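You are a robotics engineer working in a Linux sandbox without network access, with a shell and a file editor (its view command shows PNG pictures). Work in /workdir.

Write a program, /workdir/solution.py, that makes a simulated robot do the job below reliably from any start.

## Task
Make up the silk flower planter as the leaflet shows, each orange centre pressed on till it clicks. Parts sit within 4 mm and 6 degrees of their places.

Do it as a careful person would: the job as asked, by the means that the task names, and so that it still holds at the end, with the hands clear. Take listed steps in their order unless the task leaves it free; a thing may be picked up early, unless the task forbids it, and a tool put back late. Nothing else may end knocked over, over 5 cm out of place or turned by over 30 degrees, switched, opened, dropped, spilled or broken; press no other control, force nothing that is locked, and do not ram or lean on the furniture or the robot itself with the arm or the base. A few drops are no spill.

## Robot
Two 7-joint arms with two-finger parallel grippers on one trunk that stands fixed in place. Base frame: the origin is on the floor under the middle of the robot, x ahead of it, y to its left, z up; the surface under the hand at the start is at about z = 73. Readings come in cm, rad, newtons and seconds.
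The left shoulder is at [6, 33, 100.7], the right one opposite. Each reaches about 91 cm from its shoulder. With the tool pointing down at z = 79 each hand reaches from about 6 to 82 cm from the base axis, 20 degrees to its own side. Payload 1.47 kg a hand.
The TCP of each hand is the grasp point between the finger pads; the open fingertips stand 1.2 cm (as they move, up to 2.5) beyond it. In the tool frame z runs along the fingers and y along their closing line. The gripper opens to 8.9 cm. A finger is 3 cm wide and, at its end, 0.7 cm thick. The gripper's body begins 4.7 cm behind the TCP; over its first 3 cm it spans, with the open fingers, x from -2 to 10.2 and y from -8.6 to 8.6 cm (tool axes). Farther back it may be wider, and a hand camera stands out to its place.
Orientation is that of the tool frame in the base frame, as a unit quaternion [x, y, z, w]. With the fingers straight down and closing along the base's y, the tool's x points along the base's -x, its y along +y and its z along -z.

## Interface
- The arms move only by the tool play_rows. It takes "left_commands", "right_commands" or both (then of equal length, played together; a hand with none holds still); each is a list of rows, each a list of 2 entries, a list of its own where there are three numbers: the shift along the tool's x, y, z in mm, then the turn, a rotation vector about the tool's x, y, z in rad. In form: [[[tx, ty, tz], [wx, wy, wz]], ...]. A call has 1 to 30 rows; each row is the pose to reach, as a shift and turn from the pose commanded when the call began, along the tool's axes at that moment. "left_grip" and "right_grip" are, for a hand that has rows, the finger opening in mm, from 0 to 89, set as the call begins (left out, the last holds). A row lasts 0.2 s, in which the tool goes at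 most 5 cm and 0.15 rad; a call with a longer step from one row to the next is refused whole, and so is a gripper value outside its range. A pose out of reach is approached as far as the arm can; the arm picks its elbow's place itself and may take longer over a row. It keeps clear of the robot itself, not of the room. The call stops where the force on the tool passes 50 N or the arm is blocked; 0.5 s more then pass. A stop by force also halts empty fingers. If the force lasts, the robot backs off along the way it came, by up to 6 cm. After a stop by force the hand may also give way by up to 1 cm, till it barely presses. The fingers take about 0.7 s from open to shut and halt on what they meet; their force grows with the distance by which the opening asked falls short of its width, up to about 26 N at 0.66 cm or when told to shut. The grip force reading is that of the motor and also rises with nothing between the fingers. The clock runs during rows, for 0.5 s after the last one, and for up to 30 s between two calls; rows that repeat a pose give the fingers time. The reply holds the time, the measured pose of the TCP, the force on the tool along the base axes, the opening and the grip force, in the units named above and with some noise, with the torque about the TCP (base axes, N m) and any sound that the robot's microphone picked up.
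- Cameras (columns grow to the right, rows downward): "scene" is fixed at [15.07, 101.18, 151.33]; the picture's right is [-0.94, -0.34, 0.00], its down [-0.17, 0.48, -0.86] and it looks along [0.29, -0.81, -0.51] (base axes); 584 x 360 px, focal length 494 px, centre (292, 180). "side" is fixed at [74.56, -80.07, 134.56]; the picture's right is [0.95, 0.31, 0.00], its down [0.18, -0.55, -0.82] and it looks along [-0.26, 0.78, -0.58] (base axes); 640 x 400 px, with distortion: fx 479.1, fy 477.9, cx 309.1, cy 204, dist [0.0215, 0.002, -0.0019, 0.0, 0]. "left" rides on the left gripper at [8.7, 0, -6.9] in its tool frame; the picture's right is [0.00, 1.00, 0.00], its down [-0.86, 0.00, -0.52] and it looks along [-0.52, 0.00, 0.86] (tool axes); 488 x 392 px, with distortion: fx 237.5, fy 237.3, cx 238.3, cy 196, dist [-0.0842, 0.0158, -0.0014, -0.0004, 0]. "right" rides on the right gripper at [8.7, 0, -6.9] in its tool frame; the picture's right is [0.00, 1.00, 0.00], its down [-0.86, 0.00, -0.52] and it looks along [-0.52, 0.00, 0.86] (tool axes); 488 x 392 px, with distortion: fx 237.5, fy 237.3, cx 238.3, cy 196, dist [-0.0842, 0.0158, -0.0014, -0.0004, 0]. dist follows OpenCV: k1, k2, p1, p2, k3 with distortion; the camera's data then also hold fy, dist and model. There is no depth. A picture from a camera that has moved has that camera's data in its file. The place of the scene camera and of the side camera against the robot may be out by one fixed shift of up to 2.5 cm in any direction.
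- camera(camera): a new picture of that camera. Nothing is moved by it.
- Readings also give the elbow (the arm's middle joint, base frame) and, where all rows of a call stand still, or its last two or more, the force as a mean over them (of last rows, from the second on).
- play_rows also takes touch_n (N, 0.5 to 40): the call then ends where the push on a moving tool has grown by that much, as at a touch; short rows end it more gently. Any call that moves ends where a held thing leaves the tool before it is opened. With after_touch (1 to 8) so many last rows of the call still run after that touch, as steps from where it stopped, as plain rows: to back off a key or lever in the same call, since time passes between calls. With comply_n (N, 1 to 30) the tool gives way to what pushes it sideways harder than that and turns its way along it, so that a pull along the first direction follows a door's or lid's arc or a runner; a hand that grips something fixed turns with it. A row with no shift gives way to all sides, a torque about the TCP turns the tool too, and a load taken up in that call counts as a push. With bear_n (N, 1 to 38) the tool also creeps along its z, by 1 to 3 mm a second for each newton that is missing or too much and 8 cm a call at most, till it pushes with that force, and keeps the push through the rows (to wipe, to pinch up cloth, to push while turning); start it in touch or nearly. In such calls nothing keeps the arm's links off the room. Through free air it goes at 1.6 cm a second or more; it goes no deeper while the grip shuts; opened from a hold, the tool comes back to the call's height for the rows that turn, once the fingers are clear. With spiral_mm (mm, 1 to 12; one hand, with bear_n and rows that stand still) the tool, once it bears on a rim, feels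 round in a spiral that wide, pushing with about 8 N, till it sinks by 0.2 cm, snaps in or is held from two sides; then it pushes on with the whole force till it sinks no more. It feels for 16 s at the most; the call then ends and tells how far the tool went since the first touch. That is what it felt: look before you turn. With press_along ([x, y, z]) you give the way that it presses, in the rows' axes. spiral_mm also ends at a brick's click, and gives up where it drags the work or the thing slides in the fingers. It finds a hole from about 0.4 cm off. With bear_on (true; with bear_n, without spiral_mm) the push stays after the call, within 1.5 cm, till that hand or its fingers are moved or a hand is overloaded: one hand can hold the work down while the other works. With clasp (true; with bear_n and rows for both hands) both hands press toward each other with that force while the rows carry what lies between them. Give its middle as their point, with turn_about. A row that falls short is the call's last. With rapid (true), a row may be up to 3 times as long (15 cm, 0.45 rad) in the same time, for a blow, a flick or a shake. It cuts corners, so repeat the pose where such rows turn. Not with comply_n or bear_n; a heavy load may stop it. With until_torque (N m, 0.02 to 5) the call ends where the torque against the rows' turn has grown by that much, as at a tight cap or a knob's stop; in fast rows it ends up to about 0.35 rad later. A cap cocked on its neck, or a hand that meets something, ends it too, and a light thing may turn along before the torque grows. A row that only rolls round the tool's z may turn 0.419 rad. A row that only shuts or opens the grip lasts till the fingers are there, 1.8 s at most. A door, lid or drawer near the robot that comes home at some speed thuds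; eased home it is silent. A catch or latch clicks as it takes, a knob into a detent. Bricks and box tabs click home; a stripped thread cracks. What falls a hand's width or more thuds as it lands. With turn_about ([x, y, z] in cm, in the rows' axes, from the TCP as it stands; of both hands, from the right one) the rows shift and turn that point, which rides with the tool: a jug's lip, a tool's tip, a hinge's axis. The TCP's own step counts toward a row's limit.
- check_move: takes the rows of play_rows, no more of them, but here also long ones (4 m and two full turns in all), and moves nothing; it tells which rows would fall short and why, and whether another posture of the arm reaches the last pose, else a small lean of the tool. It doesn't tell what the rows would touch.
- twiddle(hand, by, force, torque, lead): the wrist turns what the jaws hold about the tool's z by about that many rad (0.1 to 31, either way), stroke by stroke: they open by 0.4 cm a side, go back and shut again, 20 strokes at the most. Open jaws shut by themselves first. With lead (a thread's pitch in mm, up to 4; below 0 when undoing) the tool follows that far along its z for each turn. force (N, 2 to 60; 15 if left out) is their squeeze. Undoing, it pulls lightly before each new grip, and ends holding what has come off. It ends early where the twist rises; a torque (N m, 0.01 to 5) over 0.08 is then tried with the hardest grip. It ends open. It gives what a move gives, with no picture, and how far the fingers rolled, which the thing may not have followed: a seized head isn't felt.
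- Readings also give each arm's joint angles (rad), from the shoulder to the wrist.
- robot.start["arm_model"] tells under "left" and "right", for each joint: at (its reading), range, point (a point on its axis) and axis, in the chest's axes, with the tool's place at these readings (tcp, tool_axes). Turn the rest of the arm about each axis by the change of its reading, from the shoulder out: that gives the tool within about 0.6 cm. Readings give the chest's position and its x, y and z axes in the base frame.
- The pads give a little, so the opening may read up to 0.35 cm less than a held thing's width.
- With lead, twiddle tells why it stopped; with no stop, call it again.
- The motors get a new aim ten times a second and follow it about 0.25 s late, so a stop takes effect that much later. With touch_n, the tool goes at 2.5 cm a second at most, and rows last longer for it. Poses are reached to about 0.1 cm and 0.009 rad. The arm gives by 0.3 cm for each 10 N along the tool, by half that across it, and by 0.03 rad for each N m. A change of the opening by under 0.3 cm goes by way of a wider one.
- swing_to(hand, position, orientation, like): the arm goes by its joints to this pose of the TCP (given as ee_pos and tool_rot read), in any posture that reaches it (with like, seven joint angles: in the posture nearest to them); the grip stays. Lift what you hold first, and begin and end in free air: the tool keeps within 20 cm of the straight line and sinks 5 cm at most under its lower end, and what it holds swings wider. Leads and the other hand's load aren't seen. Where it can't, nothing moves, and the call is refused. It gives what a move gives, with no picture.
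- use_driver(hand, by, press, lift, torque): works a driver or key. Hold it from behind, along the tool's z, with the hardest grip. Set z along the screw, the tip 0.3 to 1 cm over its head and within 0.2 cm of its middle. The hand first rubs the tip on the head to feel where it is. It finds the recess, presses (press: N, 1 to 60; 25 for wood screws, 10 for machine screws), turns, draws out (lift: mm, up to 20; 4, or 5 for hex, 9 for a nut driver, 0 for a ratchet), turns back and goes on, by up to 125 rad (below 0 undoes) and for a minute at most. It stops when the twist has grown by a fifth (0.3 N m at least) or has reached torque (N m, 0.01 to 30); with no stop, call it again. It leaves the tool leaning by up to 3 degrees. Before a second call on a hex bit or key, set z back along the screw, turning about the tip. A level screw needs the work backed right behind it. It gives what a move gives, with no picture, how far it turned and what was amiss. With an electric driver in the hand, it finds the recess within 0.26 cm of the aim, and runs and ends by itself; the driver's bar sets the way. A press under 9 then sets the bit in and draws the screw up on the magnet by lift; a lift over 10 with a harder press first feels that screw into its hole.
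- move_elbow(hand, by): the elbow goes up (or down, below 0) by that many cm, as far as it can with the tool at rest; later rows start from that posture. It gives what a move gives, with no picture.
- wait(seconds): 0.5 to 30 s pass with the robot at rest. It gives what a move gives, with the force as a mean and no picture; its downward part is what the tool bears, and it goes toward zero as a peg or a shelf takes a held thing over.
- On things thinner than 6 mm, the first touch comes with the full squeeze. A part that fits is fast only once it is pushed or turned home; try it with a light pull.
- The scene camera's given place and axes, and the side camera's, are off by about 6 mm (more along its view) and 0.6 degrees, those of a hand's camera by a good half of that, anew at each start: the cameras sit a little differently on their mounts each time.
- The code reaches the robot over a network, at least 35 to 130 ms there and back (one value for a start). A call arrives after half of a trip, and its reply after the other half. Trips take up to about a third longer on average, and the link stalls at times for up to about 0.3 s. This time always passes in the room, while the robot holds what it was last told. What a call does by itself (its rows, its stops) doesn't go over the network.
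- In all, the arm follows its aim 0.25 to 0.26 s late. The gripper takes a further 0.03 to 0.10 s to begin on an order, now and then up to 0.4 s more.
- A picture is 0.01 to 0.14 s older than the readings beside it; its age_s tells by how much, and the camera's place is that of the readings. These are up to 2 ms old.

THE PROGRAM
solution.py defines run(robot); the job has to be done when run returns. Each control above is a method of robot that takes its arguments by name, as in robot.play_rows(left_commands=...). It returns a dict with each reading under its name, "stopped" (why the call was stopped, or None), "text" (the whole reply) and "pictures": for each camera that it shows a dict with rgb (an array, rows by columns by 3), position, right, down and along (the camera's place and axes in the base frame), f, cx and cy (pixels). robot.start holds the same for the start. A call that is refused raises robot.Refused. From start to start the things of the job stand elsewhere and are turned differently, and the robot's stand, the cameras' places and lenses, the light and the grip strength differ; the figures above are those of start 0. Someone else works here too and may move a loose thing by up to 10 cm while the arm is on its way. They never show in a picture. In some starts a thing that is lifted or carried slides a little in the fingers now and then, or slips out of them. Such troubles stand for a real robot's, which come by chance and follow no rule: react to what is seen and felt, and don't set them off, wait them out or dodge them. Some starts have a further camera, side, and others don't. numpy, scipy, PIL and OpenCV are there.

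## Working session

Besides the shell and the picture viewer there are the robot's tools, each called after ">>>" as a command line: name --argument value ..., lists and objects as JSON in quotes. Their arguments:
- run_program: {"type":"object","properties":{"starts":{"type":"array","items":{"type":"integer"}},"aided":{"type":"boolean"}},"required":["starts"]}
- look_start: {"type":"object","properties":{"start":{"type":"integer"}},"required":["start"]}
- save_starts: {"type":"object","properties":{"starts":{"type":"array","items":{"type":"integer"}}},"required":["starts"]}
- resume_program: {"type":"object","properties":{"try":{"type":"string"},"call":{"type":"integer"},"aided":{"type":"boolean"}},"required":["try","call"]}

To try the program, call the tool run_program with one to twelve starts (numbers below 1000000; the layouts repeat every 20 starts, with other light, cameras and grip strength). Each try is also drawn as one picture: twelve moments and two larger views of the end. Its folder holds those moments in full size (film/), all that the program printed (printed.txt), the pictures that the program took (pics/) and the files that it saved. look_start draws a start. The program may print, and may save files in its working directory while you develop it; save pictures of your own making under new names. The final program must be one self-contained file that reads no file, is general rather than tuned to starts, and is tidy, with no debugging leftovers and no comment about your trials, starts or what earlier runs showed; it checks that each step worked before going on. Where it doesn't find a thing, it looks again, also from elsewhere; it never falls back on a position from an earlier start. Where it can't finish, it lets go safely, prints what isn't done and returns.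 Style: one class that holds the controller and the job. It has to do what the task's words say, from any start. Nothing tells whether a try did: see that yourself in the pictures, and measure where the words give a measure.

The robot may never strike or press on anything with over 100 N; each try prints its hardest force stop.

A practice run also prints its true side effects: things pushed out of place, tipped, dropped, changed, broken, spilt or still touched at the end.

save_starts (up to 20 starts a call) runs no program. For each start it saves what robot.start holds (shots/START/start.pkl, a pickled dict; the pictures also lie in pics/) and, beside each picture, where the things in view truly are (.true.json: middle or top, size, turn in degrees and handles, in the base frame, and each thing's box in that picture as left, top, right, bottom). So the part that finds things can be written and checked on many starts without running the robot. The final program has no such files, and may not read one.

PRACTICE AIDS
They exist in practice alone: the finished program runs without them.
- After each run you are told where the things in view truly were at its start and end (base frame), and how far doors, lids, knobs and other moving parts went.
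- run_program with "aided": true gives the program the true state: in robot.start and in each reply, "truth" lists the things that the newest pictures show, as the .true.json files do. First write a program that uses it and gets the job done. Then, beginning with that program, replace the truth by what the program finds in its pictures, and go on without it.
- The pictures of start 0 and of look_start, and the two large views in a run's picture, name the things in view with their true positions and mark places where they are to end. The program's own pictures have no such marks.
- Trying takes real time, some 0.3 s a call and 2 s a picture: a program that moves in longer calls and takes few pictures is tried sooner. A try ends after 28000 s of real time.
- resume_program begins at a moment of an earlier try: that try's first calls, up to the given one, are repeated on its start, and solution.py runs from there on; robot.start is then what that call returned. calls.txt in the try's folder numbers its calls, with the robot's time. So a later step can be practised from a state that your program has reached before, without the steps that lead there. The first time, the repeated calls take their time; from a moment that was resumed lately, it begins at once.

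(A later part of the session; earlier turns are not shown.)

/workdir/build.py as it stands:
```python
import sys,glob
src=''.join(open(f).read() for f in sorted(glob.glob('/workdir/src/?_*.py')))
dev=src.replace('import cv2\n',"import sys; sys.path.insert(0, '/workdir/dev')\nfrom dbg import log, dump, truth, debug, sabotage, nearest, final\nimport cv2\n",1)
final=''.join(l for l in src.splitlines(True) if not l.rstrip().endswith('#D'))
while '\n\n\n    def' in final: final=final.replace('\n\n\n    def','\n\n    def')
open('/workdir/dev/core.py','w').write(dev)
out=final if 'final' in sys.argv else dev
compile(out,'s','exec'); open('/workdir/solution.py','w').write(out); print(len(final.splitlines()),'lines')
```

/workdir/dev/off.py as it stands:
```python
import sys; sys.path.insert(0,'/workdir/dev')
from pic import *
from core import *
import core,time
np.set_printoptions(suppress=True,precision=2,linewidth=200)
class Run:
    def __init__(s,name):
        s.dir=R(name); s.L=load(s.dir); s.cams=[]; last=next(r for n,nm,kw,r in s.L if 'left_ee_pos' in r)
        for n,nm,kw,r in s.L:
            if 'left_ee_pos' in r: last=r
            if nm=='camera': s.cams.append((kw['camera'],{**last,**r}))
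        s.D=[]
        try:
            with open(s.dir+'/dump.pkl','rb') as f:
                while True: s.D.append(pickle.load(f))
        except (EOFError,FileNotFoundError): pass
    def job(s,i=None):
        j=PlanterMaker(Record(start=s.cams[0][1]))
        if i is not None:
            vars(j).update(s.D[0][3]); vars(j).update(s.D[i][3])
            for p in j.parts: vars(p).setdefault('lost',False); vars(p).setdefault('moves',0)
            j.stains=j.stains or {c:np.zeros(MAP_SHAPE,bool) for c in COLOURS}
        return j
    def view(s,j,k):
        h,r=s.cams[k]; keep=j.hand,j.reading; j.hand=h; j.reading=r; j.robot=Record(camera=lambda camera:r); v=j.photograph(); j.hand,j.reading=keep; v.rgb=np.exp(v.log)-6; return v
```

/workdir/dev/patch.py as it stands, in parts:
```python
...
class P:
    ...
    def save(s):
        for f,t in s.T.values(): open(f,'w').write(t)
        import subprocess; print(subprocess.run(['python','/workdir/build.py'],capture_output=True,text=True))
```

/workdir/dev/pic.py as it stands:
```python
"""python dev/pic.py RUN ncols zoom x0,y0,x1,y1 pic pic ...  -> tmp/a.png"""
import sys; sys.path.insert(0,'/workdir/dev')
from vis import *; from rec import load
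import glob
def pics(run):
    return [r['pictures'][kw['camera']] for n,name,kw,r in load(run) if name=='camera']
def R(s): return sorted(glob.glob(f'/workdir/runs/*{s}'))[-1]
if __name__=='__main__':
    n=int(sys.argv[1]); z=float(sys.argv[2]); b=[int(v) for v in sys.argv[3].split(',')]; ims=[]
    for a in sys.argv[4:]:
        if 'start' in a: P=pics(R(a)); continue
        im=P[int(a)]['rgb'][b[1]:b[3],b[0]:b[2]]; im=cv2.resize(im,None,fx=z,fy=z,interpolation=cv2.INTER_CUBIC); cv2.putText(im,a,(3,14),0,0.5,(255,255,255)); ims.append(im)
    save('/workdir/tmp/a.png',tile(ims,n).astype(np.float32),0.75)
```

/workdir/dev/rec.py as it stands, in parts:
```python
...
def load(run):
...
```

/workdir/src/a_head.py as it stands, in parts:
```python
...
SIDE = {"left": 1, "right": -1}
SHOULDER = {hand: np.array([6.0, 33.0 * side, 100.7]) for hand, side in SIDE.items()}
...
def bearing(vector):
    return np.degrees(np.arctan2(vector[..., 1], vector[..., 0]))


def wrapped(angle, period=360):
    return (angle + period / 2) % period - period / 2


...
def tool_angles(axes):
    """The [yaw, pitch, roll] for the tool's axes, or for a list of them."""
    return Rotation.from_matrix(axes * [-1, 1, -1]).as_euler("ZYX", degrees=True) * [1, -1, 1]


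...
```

```bash
cd /workdir; cat dev/summ.py; ls dev; cat dev/dbg.py 2>/dev/null | head -150
```

```text
import sys,re,glob,os
import numpy as np
def sq(s): return re.sub(r'np\.float\d+\(([^)]*)\)',r'\1',re.sub(r' +',' ',s)).replace('[ ','[').replace(' ]',']').strip()
for run in sorted(sum([glob.glob('/workdir/runs/'+a+'*') for a in sys.argv[1:]],[])):
    L=open(run+'/log.txt').read().split('\n'); blocks=[[('survey','','')]]; pic=call=t=''
    for l in L:
        if l.startswith('  #'):
            w=l.split(); call=w[0]
            if w[1].startswith('pic'): pic=w[1]
            elif w[1]=='check': blocks[-1].append(('  CHECK '+(re.search(r'\(row \d+: ([^;(]*)',l) or [0,l[-80:]])[1],call,pic))
            else:
                t=w[1]; rest=re.sub(r'\{.*\}','',l.split(' w ')[1]).split(None,1)
                if len(rest)>1 and 'stopped' in rest[1] and 'touch' not in rest[1][:45]: blocks[-1].append(('  STOP '+rest[1][:110],call,pic))
            continue
        if l.startswith('PLAN '): blocks.append([])
        blocks[-1].append((l,call,pic))
    print('==',run[14:],call,t,len(blocks)-1,'plans |',sq(open(run+'/printed.txt').read()[-300:].replace('\n',' ')))
    for b in blocks:
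        notes=[]; pr=[l for l,_,_ in b if 'probe' in l]
        for l,c,p in b[1:]:
            w=l.split()
            if not w: continue
            if w[0]=='review':
                if abs(float(w[3]))>3 or float(w[4])<0.6: notes.append(p+' '+sq(l))
            elif w[0]=='hub':
                v=[float(x) for x in re.search(r'\[([^\]]*)\]',l).group(1).split()]
                if np.abs(v).max()>0.2 or 9>float(l.split(']')[1].split()[0])>=0.3: notes.append(p+' '+sq(l))
            elif w[0]=='push':
                if float(w[1])>12: notes.append(sq(l))
            elif w[0]=='WAYS': notes.append(sq(l).replace('None, ','').replace(', ',' '))
            elif w[0].isupper() and w[0]!='TRUE': notes.append((c+' '+p+' ' if w[0] in('MISHAP','BLOB','SABOTAGE','STOP','DOUBT','BAD','STRAIGHTEN') else '')+sq(l)[:210])
        if len(pr)>2: notes.append(f'{len(pr)} probes: '+' '.join(sq(re.search(r'foot (\[.*\])',l).group(1))+re.search(r'entry (\S+)',l).group(1) for l in pr[-4:]))
        if notes: print(' ',b[0][1],sq(b[0][0])[5:70],'|',' | '.join(dict.fromkeys(notes))[:int(os.environ.get('W',700))])
__pycache__
cfg.json
core.py
data.py
dbg.py
dry.py
exp.py
lint.py
off.py
patch.py
pic.py
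rec.py
show.py
summ.py
vis.py
xl.py
import pickle, copy, numpy as np
from rec import Rec
np.set_printoptions(suppress=True, linewidth=200)
R=None; D=None
def debug(robot):
    global R,D
    R=Rec(robot); D=open('dump.pkl','wb'); return R
def log(*a):
    if R: R.log(*a)
    else: print(*a)
def dump(tag,job=None,**kw):
    if not R: return
    st={k:v for k,v in vars(job).items() if k not in ('robot','clutter','bare','reading','stains') or (tag in('survey','examine') and k in('clutter','bare','stains'))}
    st['reading']={k:v for k,v in job.reading.items() if k!='pictures'}
    pickle.dump((tag,R.n,R.npic,st,kw),D); D.flush()
def truth(job,hole):
    T=R.last_truth
    if not T: return
    h=job.hole(hole)
    log('  TRUE',[(t['name'].replace('flower ','')[:10],np.round(np.array(t['centre'][:2])-h[:2],1).tolist(),round(t['foot_top_z'][0]-73,1),t['yaw'],t['tilt']) for t in T if np.linalg.norm(np.array(t['centre'][:2])-h[:2])<3 and 'planter' not in t['name']])
def nearest(job,part):
    T=(R and R.last_truth) or []; key={'large':'large '+part.colour,'small':'small '+part.colour}.get(part.kind,part.kind)
    T=[t for t in T if key in t['name']]
    if not T: return None
    c=part.at+part.axes[:,2]*(6.5 if part.kind=='stem' else 0.6)
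    t=min(T,key=lambda t:np.linalg.norm(np.array(t['centre'][:2])-c[:2]))
    yaw=round((t['yaw']-job.planter.yaw)%180-90,1)
    return (np.round(np.array(t['centre'][:2])-c[:2],1).tolist(),round(t['foot_top_z'][0]-73,1),'yaw',yaw,'tilt',t['tilt'])
import os,json
def sabotage(job,poses):
    """practice only: lets go of the held part on the way, to exercise the recovery"""
    cfg=json.load(open('/workdir/dev/cfg.json'))
    if not R or not job.held or not job.held.sure or len(poses)<6: return poses
    if 'rng_' not in R.__dict__:
        R.__dict__['rng_']=np.random.default_rng(int(1000*abs(job.planter.at[0]))); R.__dict__['drops_']=[]
    rng=R.__dict__['rng_']; done=R.__dict__['drops_']; kind=job.held.part.kind
    if done.count(kind)>=cfg.get('each',1) or rng.random()>cfg['p'].get(kind,0): return poses
    done.append(kind); k=int(rng.integers(len(poses)//2,len(poses))); job.play(poses[:k])
    pose=poses[k-1].copy(); tilt=pose+np.r_[0,0,0,0,rng.choice([-1,1])*rng.uniform(*cfg['tilt']),rng.normal(0,6)]
    tilt[2]+=max(job.shortfall(job.terrain(),np.linspace(pose,tilt,6),job.held.opening,2,job.held.foot[None]).max()+1,0)
    f0=job.foot()
    if job.within_reach(job.hand,tilt[None])[0]: job.slide(pose*[1,1,0,1,1,1]+tilt*[0,0,1,0,0,0]); job.slide(tilt)
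    log('SABOTAGE',kind,((job.foot()-job.planter.at)@__import__('core').spin(job.planter.yaw)).round(1),round(tilt[4]-pose[4]))
    job.set_fingers(min(job.held.width+1.5,8.9)); job.slide(job.pose[job.hand]+np.r_[0,0,3,0,0,0]); job.set_fingers(0); job.check_hold()
    return job.steps([poses[-1]],3)
def final(job):
    T=(R and R.last_truth) or []
    P=[t for t in T if 'planter' in t['name']]
    if not P or job.planter is None: return
    Z={'stem':81.0,'leaf':80.8,'calyx':84.6,'large':86.1,'small':86.9}; out=[]; n=0
    for h in ('pink','yellow','purple','bow'):
        at=job.hole(h)
        for t in T:
            if t is P[0] or np.linalg.norm(np.array(t['centre'][:2])-at[:2])>1.5: continue
            k=[k for k in Z if k in t['name']]; n+=1; bad=[]
            if k and abs(t['centre'][2]-Z[k[0]])>0.15: bad.append(f"z{t['centre'][2]}")
            if t['tilt']>3: bad.append(f"tilt{t['tilt']}")
            if not k or k[0]=='leaf': bad.append(f"yaw{(t['yaw']-P[0]['yaw']+90)%180-90:.0f}")
            if k and k[0] in('large','small') and h not in t['name']: bad.append('COLOUR')
            if bad: out.append(h[:3]+' '+(k[0] if k else t['name'])+' '+' '.join(bad))
    log('FINAL',n,'parts;',', '.join(out))
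```

```bash
cd /workdir; export OMP_NUM_THREADS=1 OPENBLAS_NUM_THREADS=1; ls runs | tail -14; cat > tmp/t30.py <<'E'
import sys; sys.path.insert(0,'/workdir/dev')
from off import *
import glob
from PIL import Image, ImageDraw
names=sorted(glob.glob('/workdir/runs/016*'))
W,H=900,130
im=Image.new('RGB',(W*2,H*len(names)),'white'); d=ImageDraw.Draw(im)
cols=['red','black','blue','grey','green','orange','magenta']
for i,nm in enumerate(names):
    L=load(nm)
    for k,h in enumerate(('left','right')):
        J=np.array([r[h+'_joint angles'] for n,a,kw,r in L if a=='play_rows' and h+'_commands' in kw and h+'_joint angles' in r])
        d.line([(k*W,i*H+H/2),(k*W+W,i*H+H/2)],fill='lightgrey'); d.line([(k*W,i*H),(k*W+W,i*H)],fill='black')
        for j in (0,1,2,4,6):
            d.line([(k*W+t*3.2,i*H+H/2-J[t,j]*20) for t in range(min(len(J),280))],fill=cols[j])
        d.text((k*W+W-90,i*H+2),nm[-8:]+' '+h[0],fill='black')
im.save('/workdir/tmp/a.png')
E
python tmp/t30.py; grep -h "check" runs/016*/log.txt | cut -c1-330 | head -30
```

```text
014_start87
015_start66
016_start309
016_start330
016_start351
016_start373
016_start396
016_start419
016_start424
016_start448
016_start465
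016_start487
016_start503
016_start520
  #12 check left hand would fall short: row 2, 3, 4, 5, 6, 7, 8, 9, 10, 11, 12, 13, 14 (row 2: joint 7 at its end (1 is at the shoulder); short by 1.2 cm and 0.087 rad; another posture of the arm reaches the last pose)
  #14 check left hand would fall short: row 2, 3, 4, 5, 6, 7, 8, 9, 10, 11, 12, 13, 14 (row 2: joint 7 at its end (1 is at the shoulder); short by 2.0 cm and 0.227 rad; another posture of the arm reaches the last pose)
  #16 check left hand would fall short: row 2, 3, 4, 5, 6, 7, 8, 9, 10, 11, 12, 13, 14 (row 2: joint 7 at its end (1 is at the shoulder); short by 2.6 cm and 0.209 rad; another posture of the arm reaches the last pose)
  #18 check left hand would fall short: row 2, 3, 4, 5, 6, 7, 8, 9, 10, 11, 12, 13 (row 2: joint 7 at its end (1 is at the shoulder); short by 1.8 cm and 0.227 rad; another posture of the arm reaches the last pose)
  #20 check left hand would fall short: row 1, 2, 3, 4, 5, 6, 7, 8, 9, 10, 11, 12 (row 1: joint 7 at its end (1 is at the shoulder); short by 1.1 cm and 0.105 rad; another posture of the arm reaches the last pose)
  #22 check left hand would fall short: row 1, 2, 3, 4, 5, 6, 7, 8, 9, 10, 11, 12 (row 1: joint 7 at its end (1 is at the shoulder); short by 0.2 cm and 0.14 rad; another posture of the arm reaches the last pose)
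  #24 check left hand would fall short: row 2, 3, 4, 5, 6, 7, 8, 9, 10, 11, 12, 13 (row 2: joint 7 at its end (1 is at the shoulder); short by 0.1 cm and 0.262 rad; another posture of the arm reaches the last pose)
  #26 check left hand would fall short: row 2, 3, 4, 5, 6, 7, 8, 9, 10, 11, 12, 13, 14, 15 (row 2: joint 7 at its end (1 is at the shoulder); short by 0.4 cm and 0.122 rad; another posture of the arm reaches the last pose)
  #28 check left hand would fall short: row 2, 3, 4, 5, 6 (row 2: joint 7 at its end (1 is at the shoulder); short by 1.3 cm and 0.087 rad; another posture of the arm reaches the last pose)
  #115 check left hand would fall short: row 2, 3, 4, 5, 6, 7, 8, 9, 10, 11, 12, 13, 14 (row 2: joint 7 at its end (1 is at the shoulder); short by 0.7 cm and 0.07 rad; another posture of the arm reaches the last pose)
  #117 check left hand would fall short: row 2, 3, 4, 5, 6, 7, 8, 9, 10, 11, 12, 13, 14 (row 2: joint 7 at its end (1 is at the shoulder); short by 1.4 cm and 0.227 rad; another posture of the arm reaches the last pose)
  #119 check left hand would fall short: row 2, 3, 4, 5, 6, 7, 8, 9, 10, 11, 12, 13, 14 (row 2: joint 7 at its end (1 is at the shoulder); short by 2.5 cm and 0.192 rad; another posture of the arm reaches the last pose)
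  #121 check left hand would fall short: row 2, 3, 4, 5, 6, 7, 8, 9, 10, 11, 12, 13 (row 2: joint 7 at its end (1 is at the shoulder); short by 1.9 cm and 0.244 rad; another posture of the arm reaches the last pose)
  #123 check left hand would fall short: row 1, 2, 3, 4, 5, 6, 7, 8, 9, 10, 11, 12, 13 (row 1: joint 7 at its end (1 is at the shoulder); short by 0.9 cm and 0.105 rad; another posture of the arm reaches the last pose)
  #125 check left hand would fall short: row 1, 2, 3, 4, 5, 6, 7, 8, 9, 10, 11, 12, 13 (row 1: joint 7 at its end (1 is at the shoulder); short by 0.6 cm and 0.14 rad; another posture of the arm reaches the last pose)
  #127 check left hand would fall short: row 2, 3, 4, 5, 6, 7, 8, 9, 10, 11, 12, 13 (row 2: joint 7 at its end (1 is at the shoulder); short by 1.6 cm and 0.262 rad; another posture of the arm reaches the last pose)
  #129 check left hand would fall short: row 2, 3, 4, 5, 6, 7, 8, 9, 10, 11, 12, 13, 14, 15 (row 2: joint 7 at its end (1 is at the shoulder); short by 1.4 cm and 0.122 rad; another posture of the arm reaches the last pose)
  #131 check left hand would fall short: row 2, 3, 4, 5, 6 (row 2: joint 7 at its end (1 is at the shoulder); short by 1.9 cm and 0.105 rad; another posture of the arm reaches the last pose)
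  #12 check left hand would fall short: row 3, 4, 5, 6, 7, 8, 9, 10, 11, 12, 13, 14 (row 3: joint 7 at its end (1 is at the shoulder); short by 1.1 cm and 0.087 rad; another posture of the arm reaches the last pose)
  #14 check left hand would fall short: row 2, 3, 4, 5, 6, 7, 8, 9, 10, 11, 12, 13, 14 (row 2: joint 7 at its end (1 is at the shoulder); short by 1.0 cm and 0.122 rad; another posture of the arm reaches the last pose)
  #16 check left hand would fall short: row 2, 3, 4, 5, 6, 7, 8, 9, 10, 11, 12, 13, 14 (row 2: joint 7 at its end (1 is at the shoulder); short by 1.1 cm and 0.087 rad; another posture of the arm reaches the last pose)
  #18 check left hand would fall short: row 2, 3, 4, 5, 6, 7, 8, 9, 10, 11, 12, 13 (row 2: joint 7 at its end (1 is at the shoulder); short by 0.9 cm and 0.14 rad; another posture of the arm reaches the last pose)
  #20 check left hand would fall short: row 2, 3, 4, 5, 6, 7, 8, 9, 10, 11, 12 (row 2: joint 7 at its end (1 is at the shoulder); short by 2.4 cm and 0.262 rad; another posture of the arm reaches the last pose)
  #22 check left hand would fall short: row 1, 2, 3, 4, 5, 6, 7, 8, 9, 10, 11, 12 (row 1: joint 7 at its end (1 is at the shoulder); short by 0.1 cm and 0.052 rad; another posture of the arm reaches the last pose)
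  #24 check left hand would fall short: row 2, 3, 4, 5, 6, 7, 8, 9, 10, 11, 12, 13 (row 2: joint 7 at its end (1 is at the shoulder); short by 0.1 cm and 0.175 rad; another posture of the arm reaches the last pose)
  #26 check left hand would fall short: row 3, 4, 5, 6, 7, 8, 9, 10, 11, 12, 13, 14, 15 (row 3: joint 7 at its end (1 is at the shoulder); short by 0.5 cm and 0.157 rad; another posture of the arm reaches the last pose)
  #28 check left hand would fall short: row 3, 4, 5, 6 (row 3: joint 7 at its end (1 is at the shoulder); short by 1.6 cm and 0.122 rad; another posture of the arm reaches the last pose)
  #115 check left hand would fall short: row 2, 3, 4, 5, 6, 7, 8, 9, 10, 11, 12, 13, 14 (row 2: joint 7 at its end (1 is at the shoulder); short by 0.7 cm and 0.07 rad; another posture of the arm reaches the last pose)
  #117 check left hand would fall short: row 2, 3, 4, 5, 6, 7, 8, 9, 10, 11, 12, 13, 14 (row 2: joint 7 at its end (1 is at the shoulder); short by 1.5 cm and 0.227 rad; another posture of the arm reaches the last pose)
  #119 check left hand would fall short: row 2, 3, 4, 5, 6, 7, 8, 9, 10, 11, 12, 13, 14 (row 2: joint 7 at its end (1 is at the shoulder); short by 2.4 cm and 0.175 rad; another posture of the arm reaches the last pose)
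```

View /workdir/tmp/a.png

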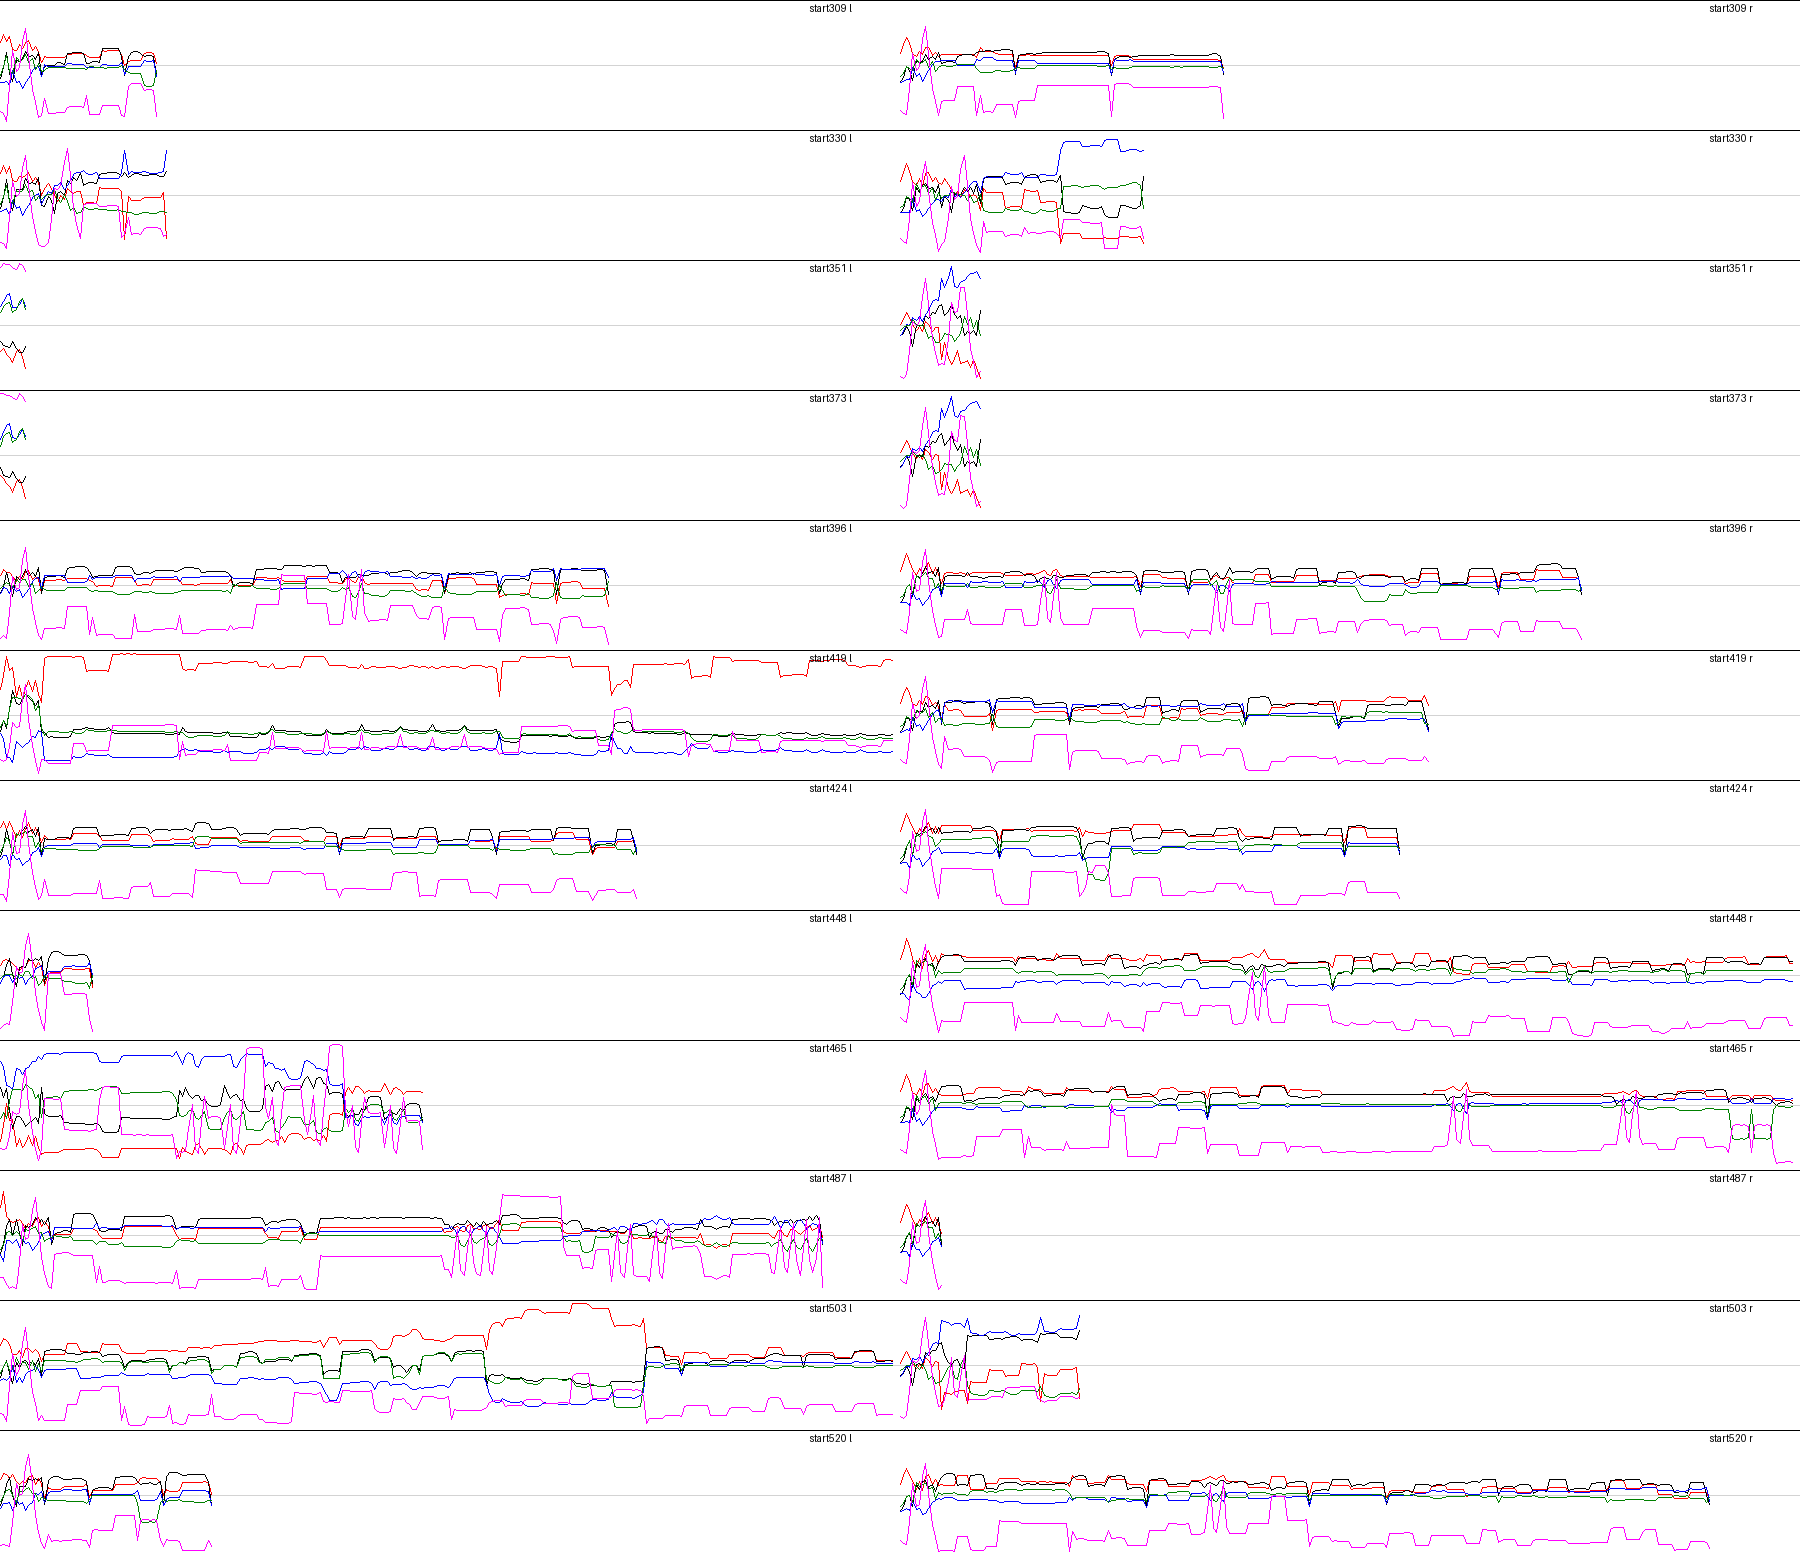

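```bash
cd /workdir; cat dev/rec.py; cat > solution.py <<'E'
import numpy as np
from scipy.spatial.transform import Rotation
def tool_axes(angles):
    return Rotation.from_euler("ZYX", np.multiply(angles, [1, -1, 1]), degrees=True).as_matrix() * [-1, 1, -1]
def run(robot):
    for hand,side in (('left',1),('right',-1)):
        print(hand, robot.start[hand+'_ee_pos'], robot.start[hand+'_joint angles'])
        for pose,j3 in (([34,54*side,104,55*side,0,0],0),([34,54*side,104,55*side,0,0],-2.2),([34,54*side,104,55*side,0,0],0),([46,25*side,104,50*side,0,0],2.0),([46,25*side,104,50*side,0,0],0),([34,54*side,104,55*side,0,0],0)):
            out=np.degrees(np.arctan2(pose[1]-33*side,pose[0]-6))
            like=np.radians([-side*out,0,0,115,0,75,side*(pose[3]-out)-180])+[-j3,0,j3,0,0,0,0]
            try:
                r=robot.swing_to(hand=hand,position=pose[:3],orientation=Rotation.from_matrix(tool_axes(pose[3:])).as_quat().tolist(),like=like.tolist())
                print(r['time'],like.round(2),r[hand+'_ee_pos'],r[hand+'_tool_rot'],r[hand+'_joint angles'],r['stopped'])
            except robot.Refused as e: print('refused',e)
        print(r['text'])
        r=robot.play_rows(**{hand+'_commands':[[[0,0,0],[0,0,0]]]*2}); print(r[hand+'_ee_pos'],r[hand+'_tool_rot'],r[hand+'_joint angles'])
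E
```

```text
"""development only: records calls and pictures"""
import cv2, pickle, time, numpy as np
class Rec:
    def __init__(s, robot):
        s.r=robot; s.start=robot.start; s.Refused=robot.Refused
        s.f=open('log.txt','w'); s.p=open('rec.pkl','wb'); s.n=0; s.t0=time.time(); s.npic=0; s.last_truth=None
    def log(s,*a):
        print(*a,file=s.f,flush=True)
    def __getattr__(s,name):
        fn=getattr(s.r,name)
        def call(**kw):
            r=fn(**kw); s.n+=1
            if name=='camera':
                s.log(f'  #{s.n} pic{s.npic} {kw["camera"]}'); s.npic+=1; s.last_truth=r.get('truth')
            elif name=='check_move':
                if 'every row' not in r['text']: s.log(f'  #{s.n} check',r['text'][:300])
            else:
                hs=[h for h in('left','right') if h+'_commands' in kw or kw.get('hand')==h]
                for h in hs:
                    o={k:v for k,v in kw.items() if 'commands' not in k}
                    s.log(f'  #{s.n} t{r["time"]:.0f} {name if name!="play_rows" else ""}{h[0]} n{len(kw.get(h+"_commands",[]))}',r[h+'_ee_pos'],'F',r[h+'_ft_force'],'w',r[h+'_grip_width'],o or '',(r['stopped'] or '').replace("the commanded pose now lies on the row's line, as far along as the tool got",'').replace('the force on the tool changed by as much as was asked','touch')[:160],r.get('heard',''))
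            o={k:v for k,v in r.items() if k!='text' or name=='check_move'}
            if o.get('pictures'): o['pictures']={k:{**p,'rgb':cv2.imencode('.jpg',p['rgb'],[cv2.IMWRITE_JPEG_QUALITY,99,cv2.IMWRITE_JPEG_SAMPLING_FACTOR,cv2.IMWRITE_JPEG_SAMPLING_FACTOR_444])[1]} for k,p in o['pictures'].items()}
            pickle.dump((s.n,name,kw,o),s.p); s.p.flush()
            return r
        return call
def load(run):
    out=[]
    with open(run+'/rec.pkl','rb') as f:
        while True:
            try:
                out.append(pickle.load(f))
                for p in (out[-1][3].get('pictures') or {}).values():
                    if p['rgb'].ndim<3: p['rgb']=cv2.imdecode(p['rgb'],1)
            except EOFError: return out
```

>>> run_program --starts '[11,2]' --aided true

```text
start 11: the program ran to its end; ended at 49 s after 14 calls; force stops 0; side effects: none; picture: runs/017_start11/film.png
truly, at the start (base frame, cm): flower planter middle [54.3, 4.0, 75.4], turned -90.0 degrees; flower stem middle [54.0, 22.0, 80.0], turned -87.0 degrees; leaf pair middle [44.1, 10.4, 73.7], turned -130.0 degrees; flower calyx middle [44.0, 19.6, 73.5], turned -149.0 degrees; large pink petal cup middle [40.5, -5.9, 74.0], turned 115.0 degrees; small pink petal cup middle [30.3, -20.5, 74.0], turned -160.0 degrees; flower stem middle [57.8, 22.2, 80.0], turned -87.0 degrees; leaf pair middle [33.9, 16.0, 73.7], turned -147.0 degrees; flower calyx middle [33.7, 26.2, 73.5], turned -49.0 degrees; large yellow petal cup middle [48.4, -16.9, 74.0], turned -155.0 degrees; small yellow petal cup middle [63.1, 10.4, 74.0], turned 31.0 degrees; flower stem middle [61.6, 22.4, 80.0], turned -87.0 degrees; leaf pair middle [67.4, 34.0, 73.7], turned 79.0 degrees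; flower calyx middle [32.4, 36.8, 73.5], turned -54.0 degrees; large purple petal cup middle [60.9, -15.3, 74.0], turned 15.0 degrees; small purple petal cup middle [45.8, -25.5, 74.0], turned -155.0 degrees
truly, at the end (base frame, cm): flower planter middle [54.3, 4.0, 75.4], turned -90.0 degrees; flower stem middle [54.0, 22.0, 80.0], turned -87.0 degrees; leaf pair middle [44.1, 10.4, 73.7], turned -130.0 degrees; flower calyx middle [44.0, 19.6, 73.5], turned -149.0 degrees; large pink petal cup middle [40.5, -5.9, 74.0], turned 115.0 degrees; small pink petal cup middle [30.3, -20.5, 74.0], turned -160.0 degrees; flower stem middle [57.8, 22.2, 80.0], turned -87.0 degrees; leaf pair middle [33.9, 16.0, 73.7], turned -147.0 degrees; flower calyx middle [33.7, 26.2, 73.5], turned -49.0 degrees; large yellow petal cup middle [48.4, -16.9, 74.0], turned -155.0 degrees; small yellow petal cup middle [63.1, 10.4, 74.0], turned 31.0 degrees; flower stem middle [61.6, 22.4, 80.0], turned -87.0 degrees; leaf pair middle [67.4, 34.0, 73.7], turned 79.0 degrees; flower calyx middle [32.4, 36.8, 73.5], turned -54.0 degrees; large purple petal cup middle [60.9, -15.3, 74.0], turned 15.0 degrees; small purple petal cup middle [45.8, -25.5, 74.0], turned -155.0 degrees
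left_gripper_force: 0.2
left_joint angles: [-0.234, -0.464, -0.326, 2.248, -0.148, 1.342, -2.677]
left_elbow: [-2.81, 32.4, 129.22]
right_ee_pos: [39.01, -3.32, 105.87]
right_tool_rot: [0.0, 1.0, 0.0, 0.0]
right_ft_force: [-0.1, 0.5, 0.5]
right_moment: [0.01, -0.02, 0.01]
right_grip_width: 8.87
right_gripper_force: 0.1
right_joint angles: [0.663, -0.122, 0.065, 1.911, 0.009, 1.353, -2.416]
right_elbow: [6.95, -31.92, 130.29]
chest position: [-0.03, -0.0, 100.69]
chest axes: [[1.0, 0.0, 0.0001], [0.0, 1.0, 0.0], [-0.0001, 0.0, 1.0]]
[33.98, 53.98, 103.99] [-0.461, 0.887, 0.001, -0.001] [-0.236, -0.466, -0.33, 2.25, -0.15, 1.342, -2.681]
right [39.01, -3.33, 105.87] [0.663, -0.122, 0.065, 1.911, 0.009, 1.353, -2.416]
29.1 [-0.64  0.    0.    2.01  0.    1.31 -2.83] [34.08, -53.9, 104.03] [0.462, 0.887, 0.001, -0.002] [-0.243, -0.464, -0.323, 2.248, -0.145, 1.342, -2.681] None
33.5 [ 1.56  0.   -2.2   2.01  0.    1.31 -2.83] [34.07, -54.05, 104.04] [0.462, 0.887, 0.002, -0.001] [1.859, 0.511, -2.634, 2.241, 0.248, 1.365, -3.063] None
37.1 [-0.64  0.    0.    2.01  0.    1.31 -2.83] [34.01, -54.0, 103.98] [0.461, 0.887, 0.0, -0.001] [-0.239, -0.466, -0.328, 2.25, -0.15, 1.342, -2.681] None
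41.5 [-1.8   0.    2.    2.01  0.    1.31 -2.07] [46.06, -25.0, 104.06] [0.423, 0.906, 0.0, 0.0] [-1.62, 0.595, 2.105, 2.051, -0.51, 1.442, -1.627] None
44.9 [ 0.2   0.    0.    2.01  0.    1.31 -2.07] [46.03, -25.03, 104.05] [0.423, 0.906, 0.0, -0.002] [0.183, -0.237, 0.01, 2.079, 0.003, 1.304, -2.077] None
47.1 [-0.64  0.    0.    2.01  0.    1.31 -2.83] [34.08, -53.93, 104.02] [0.462, 0.887, 0.0, -0.001] [-0.241, -0.464, -0.325, 2.248, -0.148, 1.34, -2.679] None
time: 47.1
left_ee_pos: [34.0, 54.08, 104.01]
left_tool_rot: [-0.461, 0.887, 0.001, -0.001]
left_ft_force: [0.0, 0.4, -0.2]
left_moment: [0.01, -0.01, 0.06]
left_grip_width: 8.88
left_gripper_force: 0.0
left_joint angles: [-0.236, -0.466, -0.332, 2.248, -0.15, 1.342, -2.683]
left_elbow: [-2.9, 32.68, 128.99]
right_ee_pos: [34.08, -53.93, 104.02]
right_tool_rot: [0.462, 0.887, 0.0, -0.001]
right_ft_force: [-0.3, -0.1, 0.5]
right_moment: [0.02, -0.02, 0.03]
right_grip_width: 8.87
right_gripper_force: 0.2
right_joint angles: [-0.241, -0.464, -0.325, 2.248, -0.148, 1.34, -2.679]
right_elbow: [-2.64, -32.51, 129.39]
chest position: [-0.02, -0.0, 100.69]
chest axes: [[1.0, 0.0, 0.0], [0.0, 1.0, 0.0], [0.0, 0.0, 1.0]]
[33.96, -54.0, 104.01] [0.462, 0.887, 0.0, -0.001] [-0.241, -0.468, -0.326, 2.251, -0.15, 1.34, -2.681]

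start 2: the program ran to its end; ended at 42 s after 14 calls; force stops 0; side effects: none; picture: runs/017_start2/film.png
truly, at the start (base frame, cm): flower planter middle [49.8, -8.9, 75.4], turned -90.0 degrees; flower stem middle [50.5, 12.9, 80.0], turned -87.0 degrees; leaf pair middle [28.4, -0.8, 73.7], turned 93.0 degrees; flower calyx middle [37.4, 16.1, 73.5], turned 67.0 degrees; large pink petal cup middle [42.7, -27.6, 74.0], turned 91.0 degrees; small pink petal cup middle [30.1, -27.7, 74.0], turned -83.0 degrees; flower stem middle [54.3, 13.1, 80.0], turned -87.0 degrees; leaf pair middle [50.0, 21.7, 73.7], turned -116.0 degrees; flower calyx middle [25.3, 12.9, 73.5], turned -68.0 degrees; large yellow petal cup middle [39.6, -15.6, 74.0], turned -101.0 degrees; small yellow petal cup middle [37.4, -4.7, 74.0], turned 114.0 degrees; flower stem middle [58.1, 13.2, 80.0], turned -87.0 degrees; leaf pair middle [66.7, 23.1, 73.7], turned -21.0 degrees; flower calyx middle [42.3, 26.2, 73.5], turned -167.0 degrees; large purple petal cup middle [57.0, -28.0, 74.0], turned 175.0 degrees; small purple petal cup middle [58.5, -5.1, 74.0], turned 38.0 degrees
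truly, at the end (base frame, cm): flower planter middle [49.8, -8.9, 75.4], turned -90.0 degrees; flower stem middle [50.5, 12.9, 80.0], turned -87.0 degrees; leaf pair middle [28.4, -0.8, 73.7], turned 93.0 degrees; flower calyx middle [37.4, 16.1, 73.5], turned 67.0 degrees; large pink petal cup middle [42.7, -27.6, 74.0], turned 91.0 degrees; small pink petal cup middle [30.1, -27.7, 74.0], turned -83.0 degrees; flower stem middle [54.3, 13.1, 80.0], turned -87.0 degrees; leaf pair middle [50.0, 21.7, 73.7], turned -116.0 degrees; flower calyx middle [25.3, 12.9, 73.5], turned -68.0 degrees; large yellow petal cup middle [39.6, -15.6, 74.0], turned -101.0 degrees; small yellow petal cup middle [37.4, -4.7, 74.0], turned 114.0 degrees; flower stem middle [58.1, 13.2, 80.0], turned -87.0 degrees; leaf pair middle [66.7, 23.1, 73.7], turned -21.0 degrees; flower calyx middle [42.3, 26.2, 73.5], turned -167.0 degrees; large purple petal cup middle [57.0, -28.0, 74.0], turned 175.0 degrees; small purple petal cup middle [58.5, -5.1, 74.0], turned 38.0 degrees
: 8.87
left_gripper_force: 0.0
left_joint angles: [-0.239, -0.468, -0.325, 2.253, -0.152, 1.333, -2.679]
left_elbow: [-2.92, 32.36, 128.93]
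right_ee_pos: [51.93, -20.55, 99.12]
right_tool_rot: [0.001, 1.0, 0.0, 0.0]
right_ft_force: [0.7, 0.1, -0.4]
right_moment: [0.01, -0.01, -0.02]
right_grip_width: 8.89
right_gripper_force: 0.1
right_joint angles: [-1.183, 0.461, 1.655, 1.943, -0.482, 1.276, -2.508]
right_elbow: [15.53, -42.73, 126.99]
chest position: [0.02, 0.0, 100.69]
chest axes: [[1.0, 0.0, 0.0], [0.0, 1.0, 0.0], [0.0, 0.0, 1.0]]
[34.0, 54.03, 103.96] [-0.461, 0.887, 0.001, 0.001] [-0.239, -0.471, -0.326, 2.255, -0.152, 1.335, -2.681]
right [51.93, -20.58, 99.11] [-1.183, 0.461, 1.655, 1.943, -0.482, 1.276, -2.508]
24.0 [-0.64  0.    0.    2.01  0.    1.31 -2.83] [33.98, -53.94, 103.94] [0.462, 0.887, 0.001, 0.002] [-0.244, -0.471, -0.325, 2.257, -0.147, 1.335, -2.684] None
27.4 [ 1.56  0.   -2.2   2.01  0.    1.31 -2.83] [34.04, -53.94, 104.01] [0.462, 0.887, 0.0, -0.001] [1.866, 0.511, -2.637, 2.244, 0.244, 1.363, -3.06] None
31.0 [-0.64  0.    0.    2.01  0.    1.31 -2.83] [34.01, -53.95, 104.03] [0.461, 0.887, -0.001, -0.001] [-0.239, -0.466, -0.325, 2.25, -0.15, 1.342, -2.681] None
34.5 [-1.8   0.    2.    2.01  0.    1.31 -2.07] [45.98, -25.0, 104.05] [0.422, 0.906, 0.002, 0.001] [-1.621, 0.602, 2.108, 2.056, -0.513, 1.44, -1.621] None
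37.9 [ 0.2   0.    0.    2.01  0.    1.31 -2.07] [46.04, -24.98, 103.99] [0.424, 0.906, 0.0, 0.001] [0.188, -0.239, 0.009, 2.082, 0.0, 1.299, -2.07] None
40.1 [-0.64  0.    0.    2.01  0.    1.31 -2.83] [34.14, -53.88, 104.03] [0.46, 0.888, 0.0, -0.001] [-0.232, -0.466, -0.328, 2.25, -0.152, 1.34, -2.677] None
time: 40.1
left_ee_pos: [33.98, 54.02, 103.99]
left_tool_rot: [-0.461, 0.887, 0.002, 0.001]
left_ft_force: [0.0, 0.7, -0.1]
left_moment: [0.0, 0.01, -0.01]
left_grip_width: 8.87
left_gripper_force: 0.1
left_joint angles: [-0.239, -0.471, -0.326, 2.255, -0.154, 1.335, -2.681]
left_elbow: [-2.69, 32.51, 129.65]
right_ee_pos: [34.14, -53.88, 104.03]
right_tool_rot: [0.46, 0.888, 0.0, -0.001]
right_ft_force: [0.1, -1.1, 0.3]
right_moment: [0.02, 0.01, 0.0]
right_grip_width: 8.89
right_gripper_force: 0.1
right_joint angles: [-0.232, -0.466, -0.328, 2.25, -0.152, 1.34, -2.677]
right_elbow: [-2.86, -32.4, 129.04]
chest position: [0.02, 0.0, 100.69]
chest axes: [[1.0, 0.0, 0.0], [0.0, 1.0, 0.0], [0.0, 0.0, 1.0]]
[33.96, -53.96, 104.0] [0.463, 0.887, 0.0, -0.001] [-0.236, -0.468, -0.33, 2.251, -0.152, 1.34, -2.676]
```

```bash
cd /workdir; export OMP_NUM_THREADS=1 OPENBLAS_NUM_THREADS=1; python build.py; cat > tmp/t31.py <<'E'
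import sys; sys.path.insert(0,'/workdir/dev')
from off import *
import glob
rows=[]
for nm in sorted(glob.glob('/workdir/runs/016*')):
    for n,a,kw,r in load(nm):
        for h in SIDE:
            if a=='play_rows' and h+'_commands' in kw:
                J=r[h+'_joint angles']; ang=tool_angles(Rotation.from_quat(r[h+'_tool_rot']).as_matrix()); at=np.array(r[h+'_ee_pos'])
                tw=(SIDE[h]*(ang[0]-bearing(at[:2]-SHOULDER[h][:2])))%360
                rows.append((J[2],J[1],ang[1],tw,wrapped(np.degrees(J[6])-(tw-180)),np.degrees(J[6]),J[4]))
A=np.array(rows)
for lo,hi in ((0,.3),(.3,.6),(.6,1),(1,1.5),(1.5,3.2)):
    m=(abs(A[:,0])>=lo)&(abs(A[:,0])<hi); print(lo,hi,m.sum(),np.percentile(A[m,4],[0,1,10,50,90,99,100]).round())
m=abs(A[:,0])<1
print(A[m][np.argsort(-abs(A[m,4]))[:200:12]])
E
python tmp/t31.py; cat dev/dry.py; grep -v '^  #' runs/016_start309/log.txt | cut -c1-200 | tail -30
```

```text
1502 lines
0 0.3 1517 [-20. -14.  -6.   2.  11.  74.  92.]
0.3 0.6 768 [-17. -15. -10.   7.  16.  27.  55.]
0.6 1 360 [-48. -41. -18.   9.  31.  92.  96.]
1 1.5 108 [-50. -49. -30.  20.  34.  85.  88.]
1.5 3.2 587 [-41. -27. -14.  33.  45.  90. 100.]
[[  -0.61    0.2    24.03   25.57   95.7   -58.73   -1.76]
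 [   0.97    0.62  -56.01  261.63   90.55  172.17   -1.32]
 [  -0.26    0.52   45.03   33.18   74.51  -72.31   -1.34]
 [  -0.52   -0.03   25.04   79.48   52.1   -48.41   -0.83]
 [  -0.07    0.5    23.88   36.33   44.49  -99.18   -0.82]
 [  -0.96   -0.94    0.11   18.21   39.   -122.78   -0.73]
 [   0.94   -0.82    0.02   18.54  -33.81  164.73    0.63]
 [  -0.88   -0.42    9.27   24.31   30.67 -125.02   -0.69]
 [   0.5     0.6     7.85   88.91   28.87  -62.22   -0.65]
 [   0.9     0.94    7.83   49.26   27.04 -103.71   -0.89]
 [  -0.27    0.39   16.21   60.92   25.98  -93.11   -0.41]
 [  -0.11    0.39   16.11   77.12   25.47  -77.41   -0.43]
 [   0.47    0.28    7.95   88.36   24.66  -66.98   -0.49]
 [   0.88    1.03    8.16   47.28   24.2  -108.52   -0.91]
 [   0.78    0.8     0.11   64.76   23.34  -91.9    -0.67]
 [   0.1     0.12   23.9    39.11   22.92 -117.97   -0.47]
 [  -0.78   -0.59    0.13   18.62   22.26 -139.11   -0.42]]
"""planner only: the job on a stored survey, with a robot that does as told"""
import sys; sys.path.insert(0,'/workdir/dev')
from off import *
class Dry(PlanterMaker):
    def tool(s,h): return s.pose[h][:3].copy(),tool_axes(s.pose[h][3:])
    def opening(s): return s.w[s.hand]
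    def play(s,poses,opening=None,touch=None):
        s.pose[s.hand]=poses[-1]; s.maxs=max(s.maxs,s.stretch(s.hand,poses).max()); s.mins=min(s.mins,s.stretch(s.hand,poses).min())
        if opening is not None: s.w[s.hand]=opening or s.want
        return True
    def feasible(s,poses,then): s.rows(np.vstack([poses[::-(len(poses) // 24 + 1)][::-1], *then])); return True
    def photograph(s): return None
    def shows(s,*a): return True
    def measure(s,part,views,margin=0,turn=0): return Record(**{**vars(part),'overlap':0.9})
    def round_middle(s,v,g,*a): return g,0.1
    def pick(s,part,grip): s.want=grip.width; return super().pick(part,grip)
    def feel_in(s,pose,target): s.pose[s.hand]=pose; return True
    def survey(s): pass
    def locate(s,part):
        part.lost=False
def dry(state,verbose=False,prep=None):
    j=Dry.__new__(Dry); vars(j).update(state); j.w={h:8.9 for h in SIDE}; j.pose={h:REST[h].copy() for h in SIDE}; j.maxs=0; j.mins=99; j.heard=''
    j.robot=Record(Refused=KeyboardInterrupt); j.shunned={h:[] for h in SIDE}; j.held=None
    for p in j.parts: p.lost=False; p.moves=0
    if prep: prep(j)
    out=[]
    def lg(*a):
        if verbose: print(*a)
        if a[0]=='PLAN': out.append(f'{a[1][:3]}:{a[4][0]}{a[5]}{"T" if a[6] else ""}{"" if a[2] else "*"}')
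        if 'NO WAY' in a[0] or 'MISHAP' in a[0]: out.append(' '.join(map(str,a)))
    core.log=lg; core.truth=lambda *a:None; core.dump=lambda *a,**k:None
    t=time.time(); j.make_up(); print('  ',' '.join(out),round(time.time()-t),'s',round(j.mins),round(j.maxs,1))
if __name__=='__main__':
    runs=sorted(glob.glob('/workdir/runs/01[12]*/job.pkl'))
    for run in (runs[int(sys.argv[1])::2] if len(sys.argv[1])==1 else [r for r in runs if sys.argv[1]+'/' in r]):
        print(run[14:-8],end=' '); dry(pickle.load(open(run,'rb')),len(sys.argv)>2)
  probe [-0.05 -0.12] foot [-0.02 -0.12] over seat 3.64 over entry -3.41 
  probe [-0.05  0.13] foot [0.01 0.16] over seat 3.62 over entry -3.43 
  probe [-0.12  0.03] foot [-0.1   0.06] over seat 3.61 over entry -3.44 
  probe [ 0.1 -0.2] foot [ 0.06 -0.18] over seat 0.02 over entry -7.03 
  TRUE [('leaf pair', [-0.1, 0.0], 17.0, -90.0, 1), ('stem', [0.0, 0.0], 1.5, -63.0, 0)]
PLAN leaf [] [60.4 31.4 73. ] left 24 90
  inspect leaf [-0.02  0.09  0.  ] -0.5 0.85
  grasp [ 60.4  31.8  75.1 100.1  24.    0. ] 7.5
  set down [43.9 -1.5 75.2 10.  24.   0. ] part pitch 24 rise 0
PLAN leaf ['purple'] [43.5 -1.5 73. ] right 0 0
  inspect leaf [ 0.07 -0.34  0.  ] -0.4 0.85
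  grasp [ 43.5  -1.9  75.7 -80.4   0.    0. ] 0.4
  setting purple [ 60.   -9.8  83.1 -90.   -0.    0. ] 1.5
  hub [0. 0. 0.] inf w 1.83
  probe [0. 0.] foot [0.07 0.06] over seat 3.63 over entry -3.42 
  probe [-0.02 -0.05] foot [ 0.01 -0.08] over seat 3.63 over entry -3.42 
  probe [-0.07  0.05] foot [-0.14  0.04] over seat 3.63 over entry -3.42 
  probe [-0.02  0.15] foot [-0.01  0.15] over seat 3.62 over entry -3.43 
  probe [-0.05 -0.17] foot [ 0.02 -0.1 ] over seat 3.66 over entry -3.39 
  probe [-0.07 -0.2 ] foot [-0.05 -0.19] over seat 3.64 over entry -3.41 
  probe [0.08 0.25] foot [0.15 0.26] over seat 3.65 over entry -3.4 
  probe [ 0.18 -0.07] foot [ 0.17 -0.11] over seat -0.04 over entry -7.09 
  TRUE [('stem', [0.0, 0.0], 1.5, -62.0, 0), ('leaf pair', [-0.2, -0.1], 17.0, -90.0, 0)]
MISHAP no way was found to take a leaf to its place
MISHAP no way was found to take a leaf to its place
MISHAP no way was found to take a leaf to its place
MISHAP no way was found to take a leaf to its place
MISHAP no way was found to take a leaf to its place
MISHAP no way was found to take a leaf to its place
FINAL 5 parts; yel leaf yaw-1, pur leaf z90.7 yaw0
```

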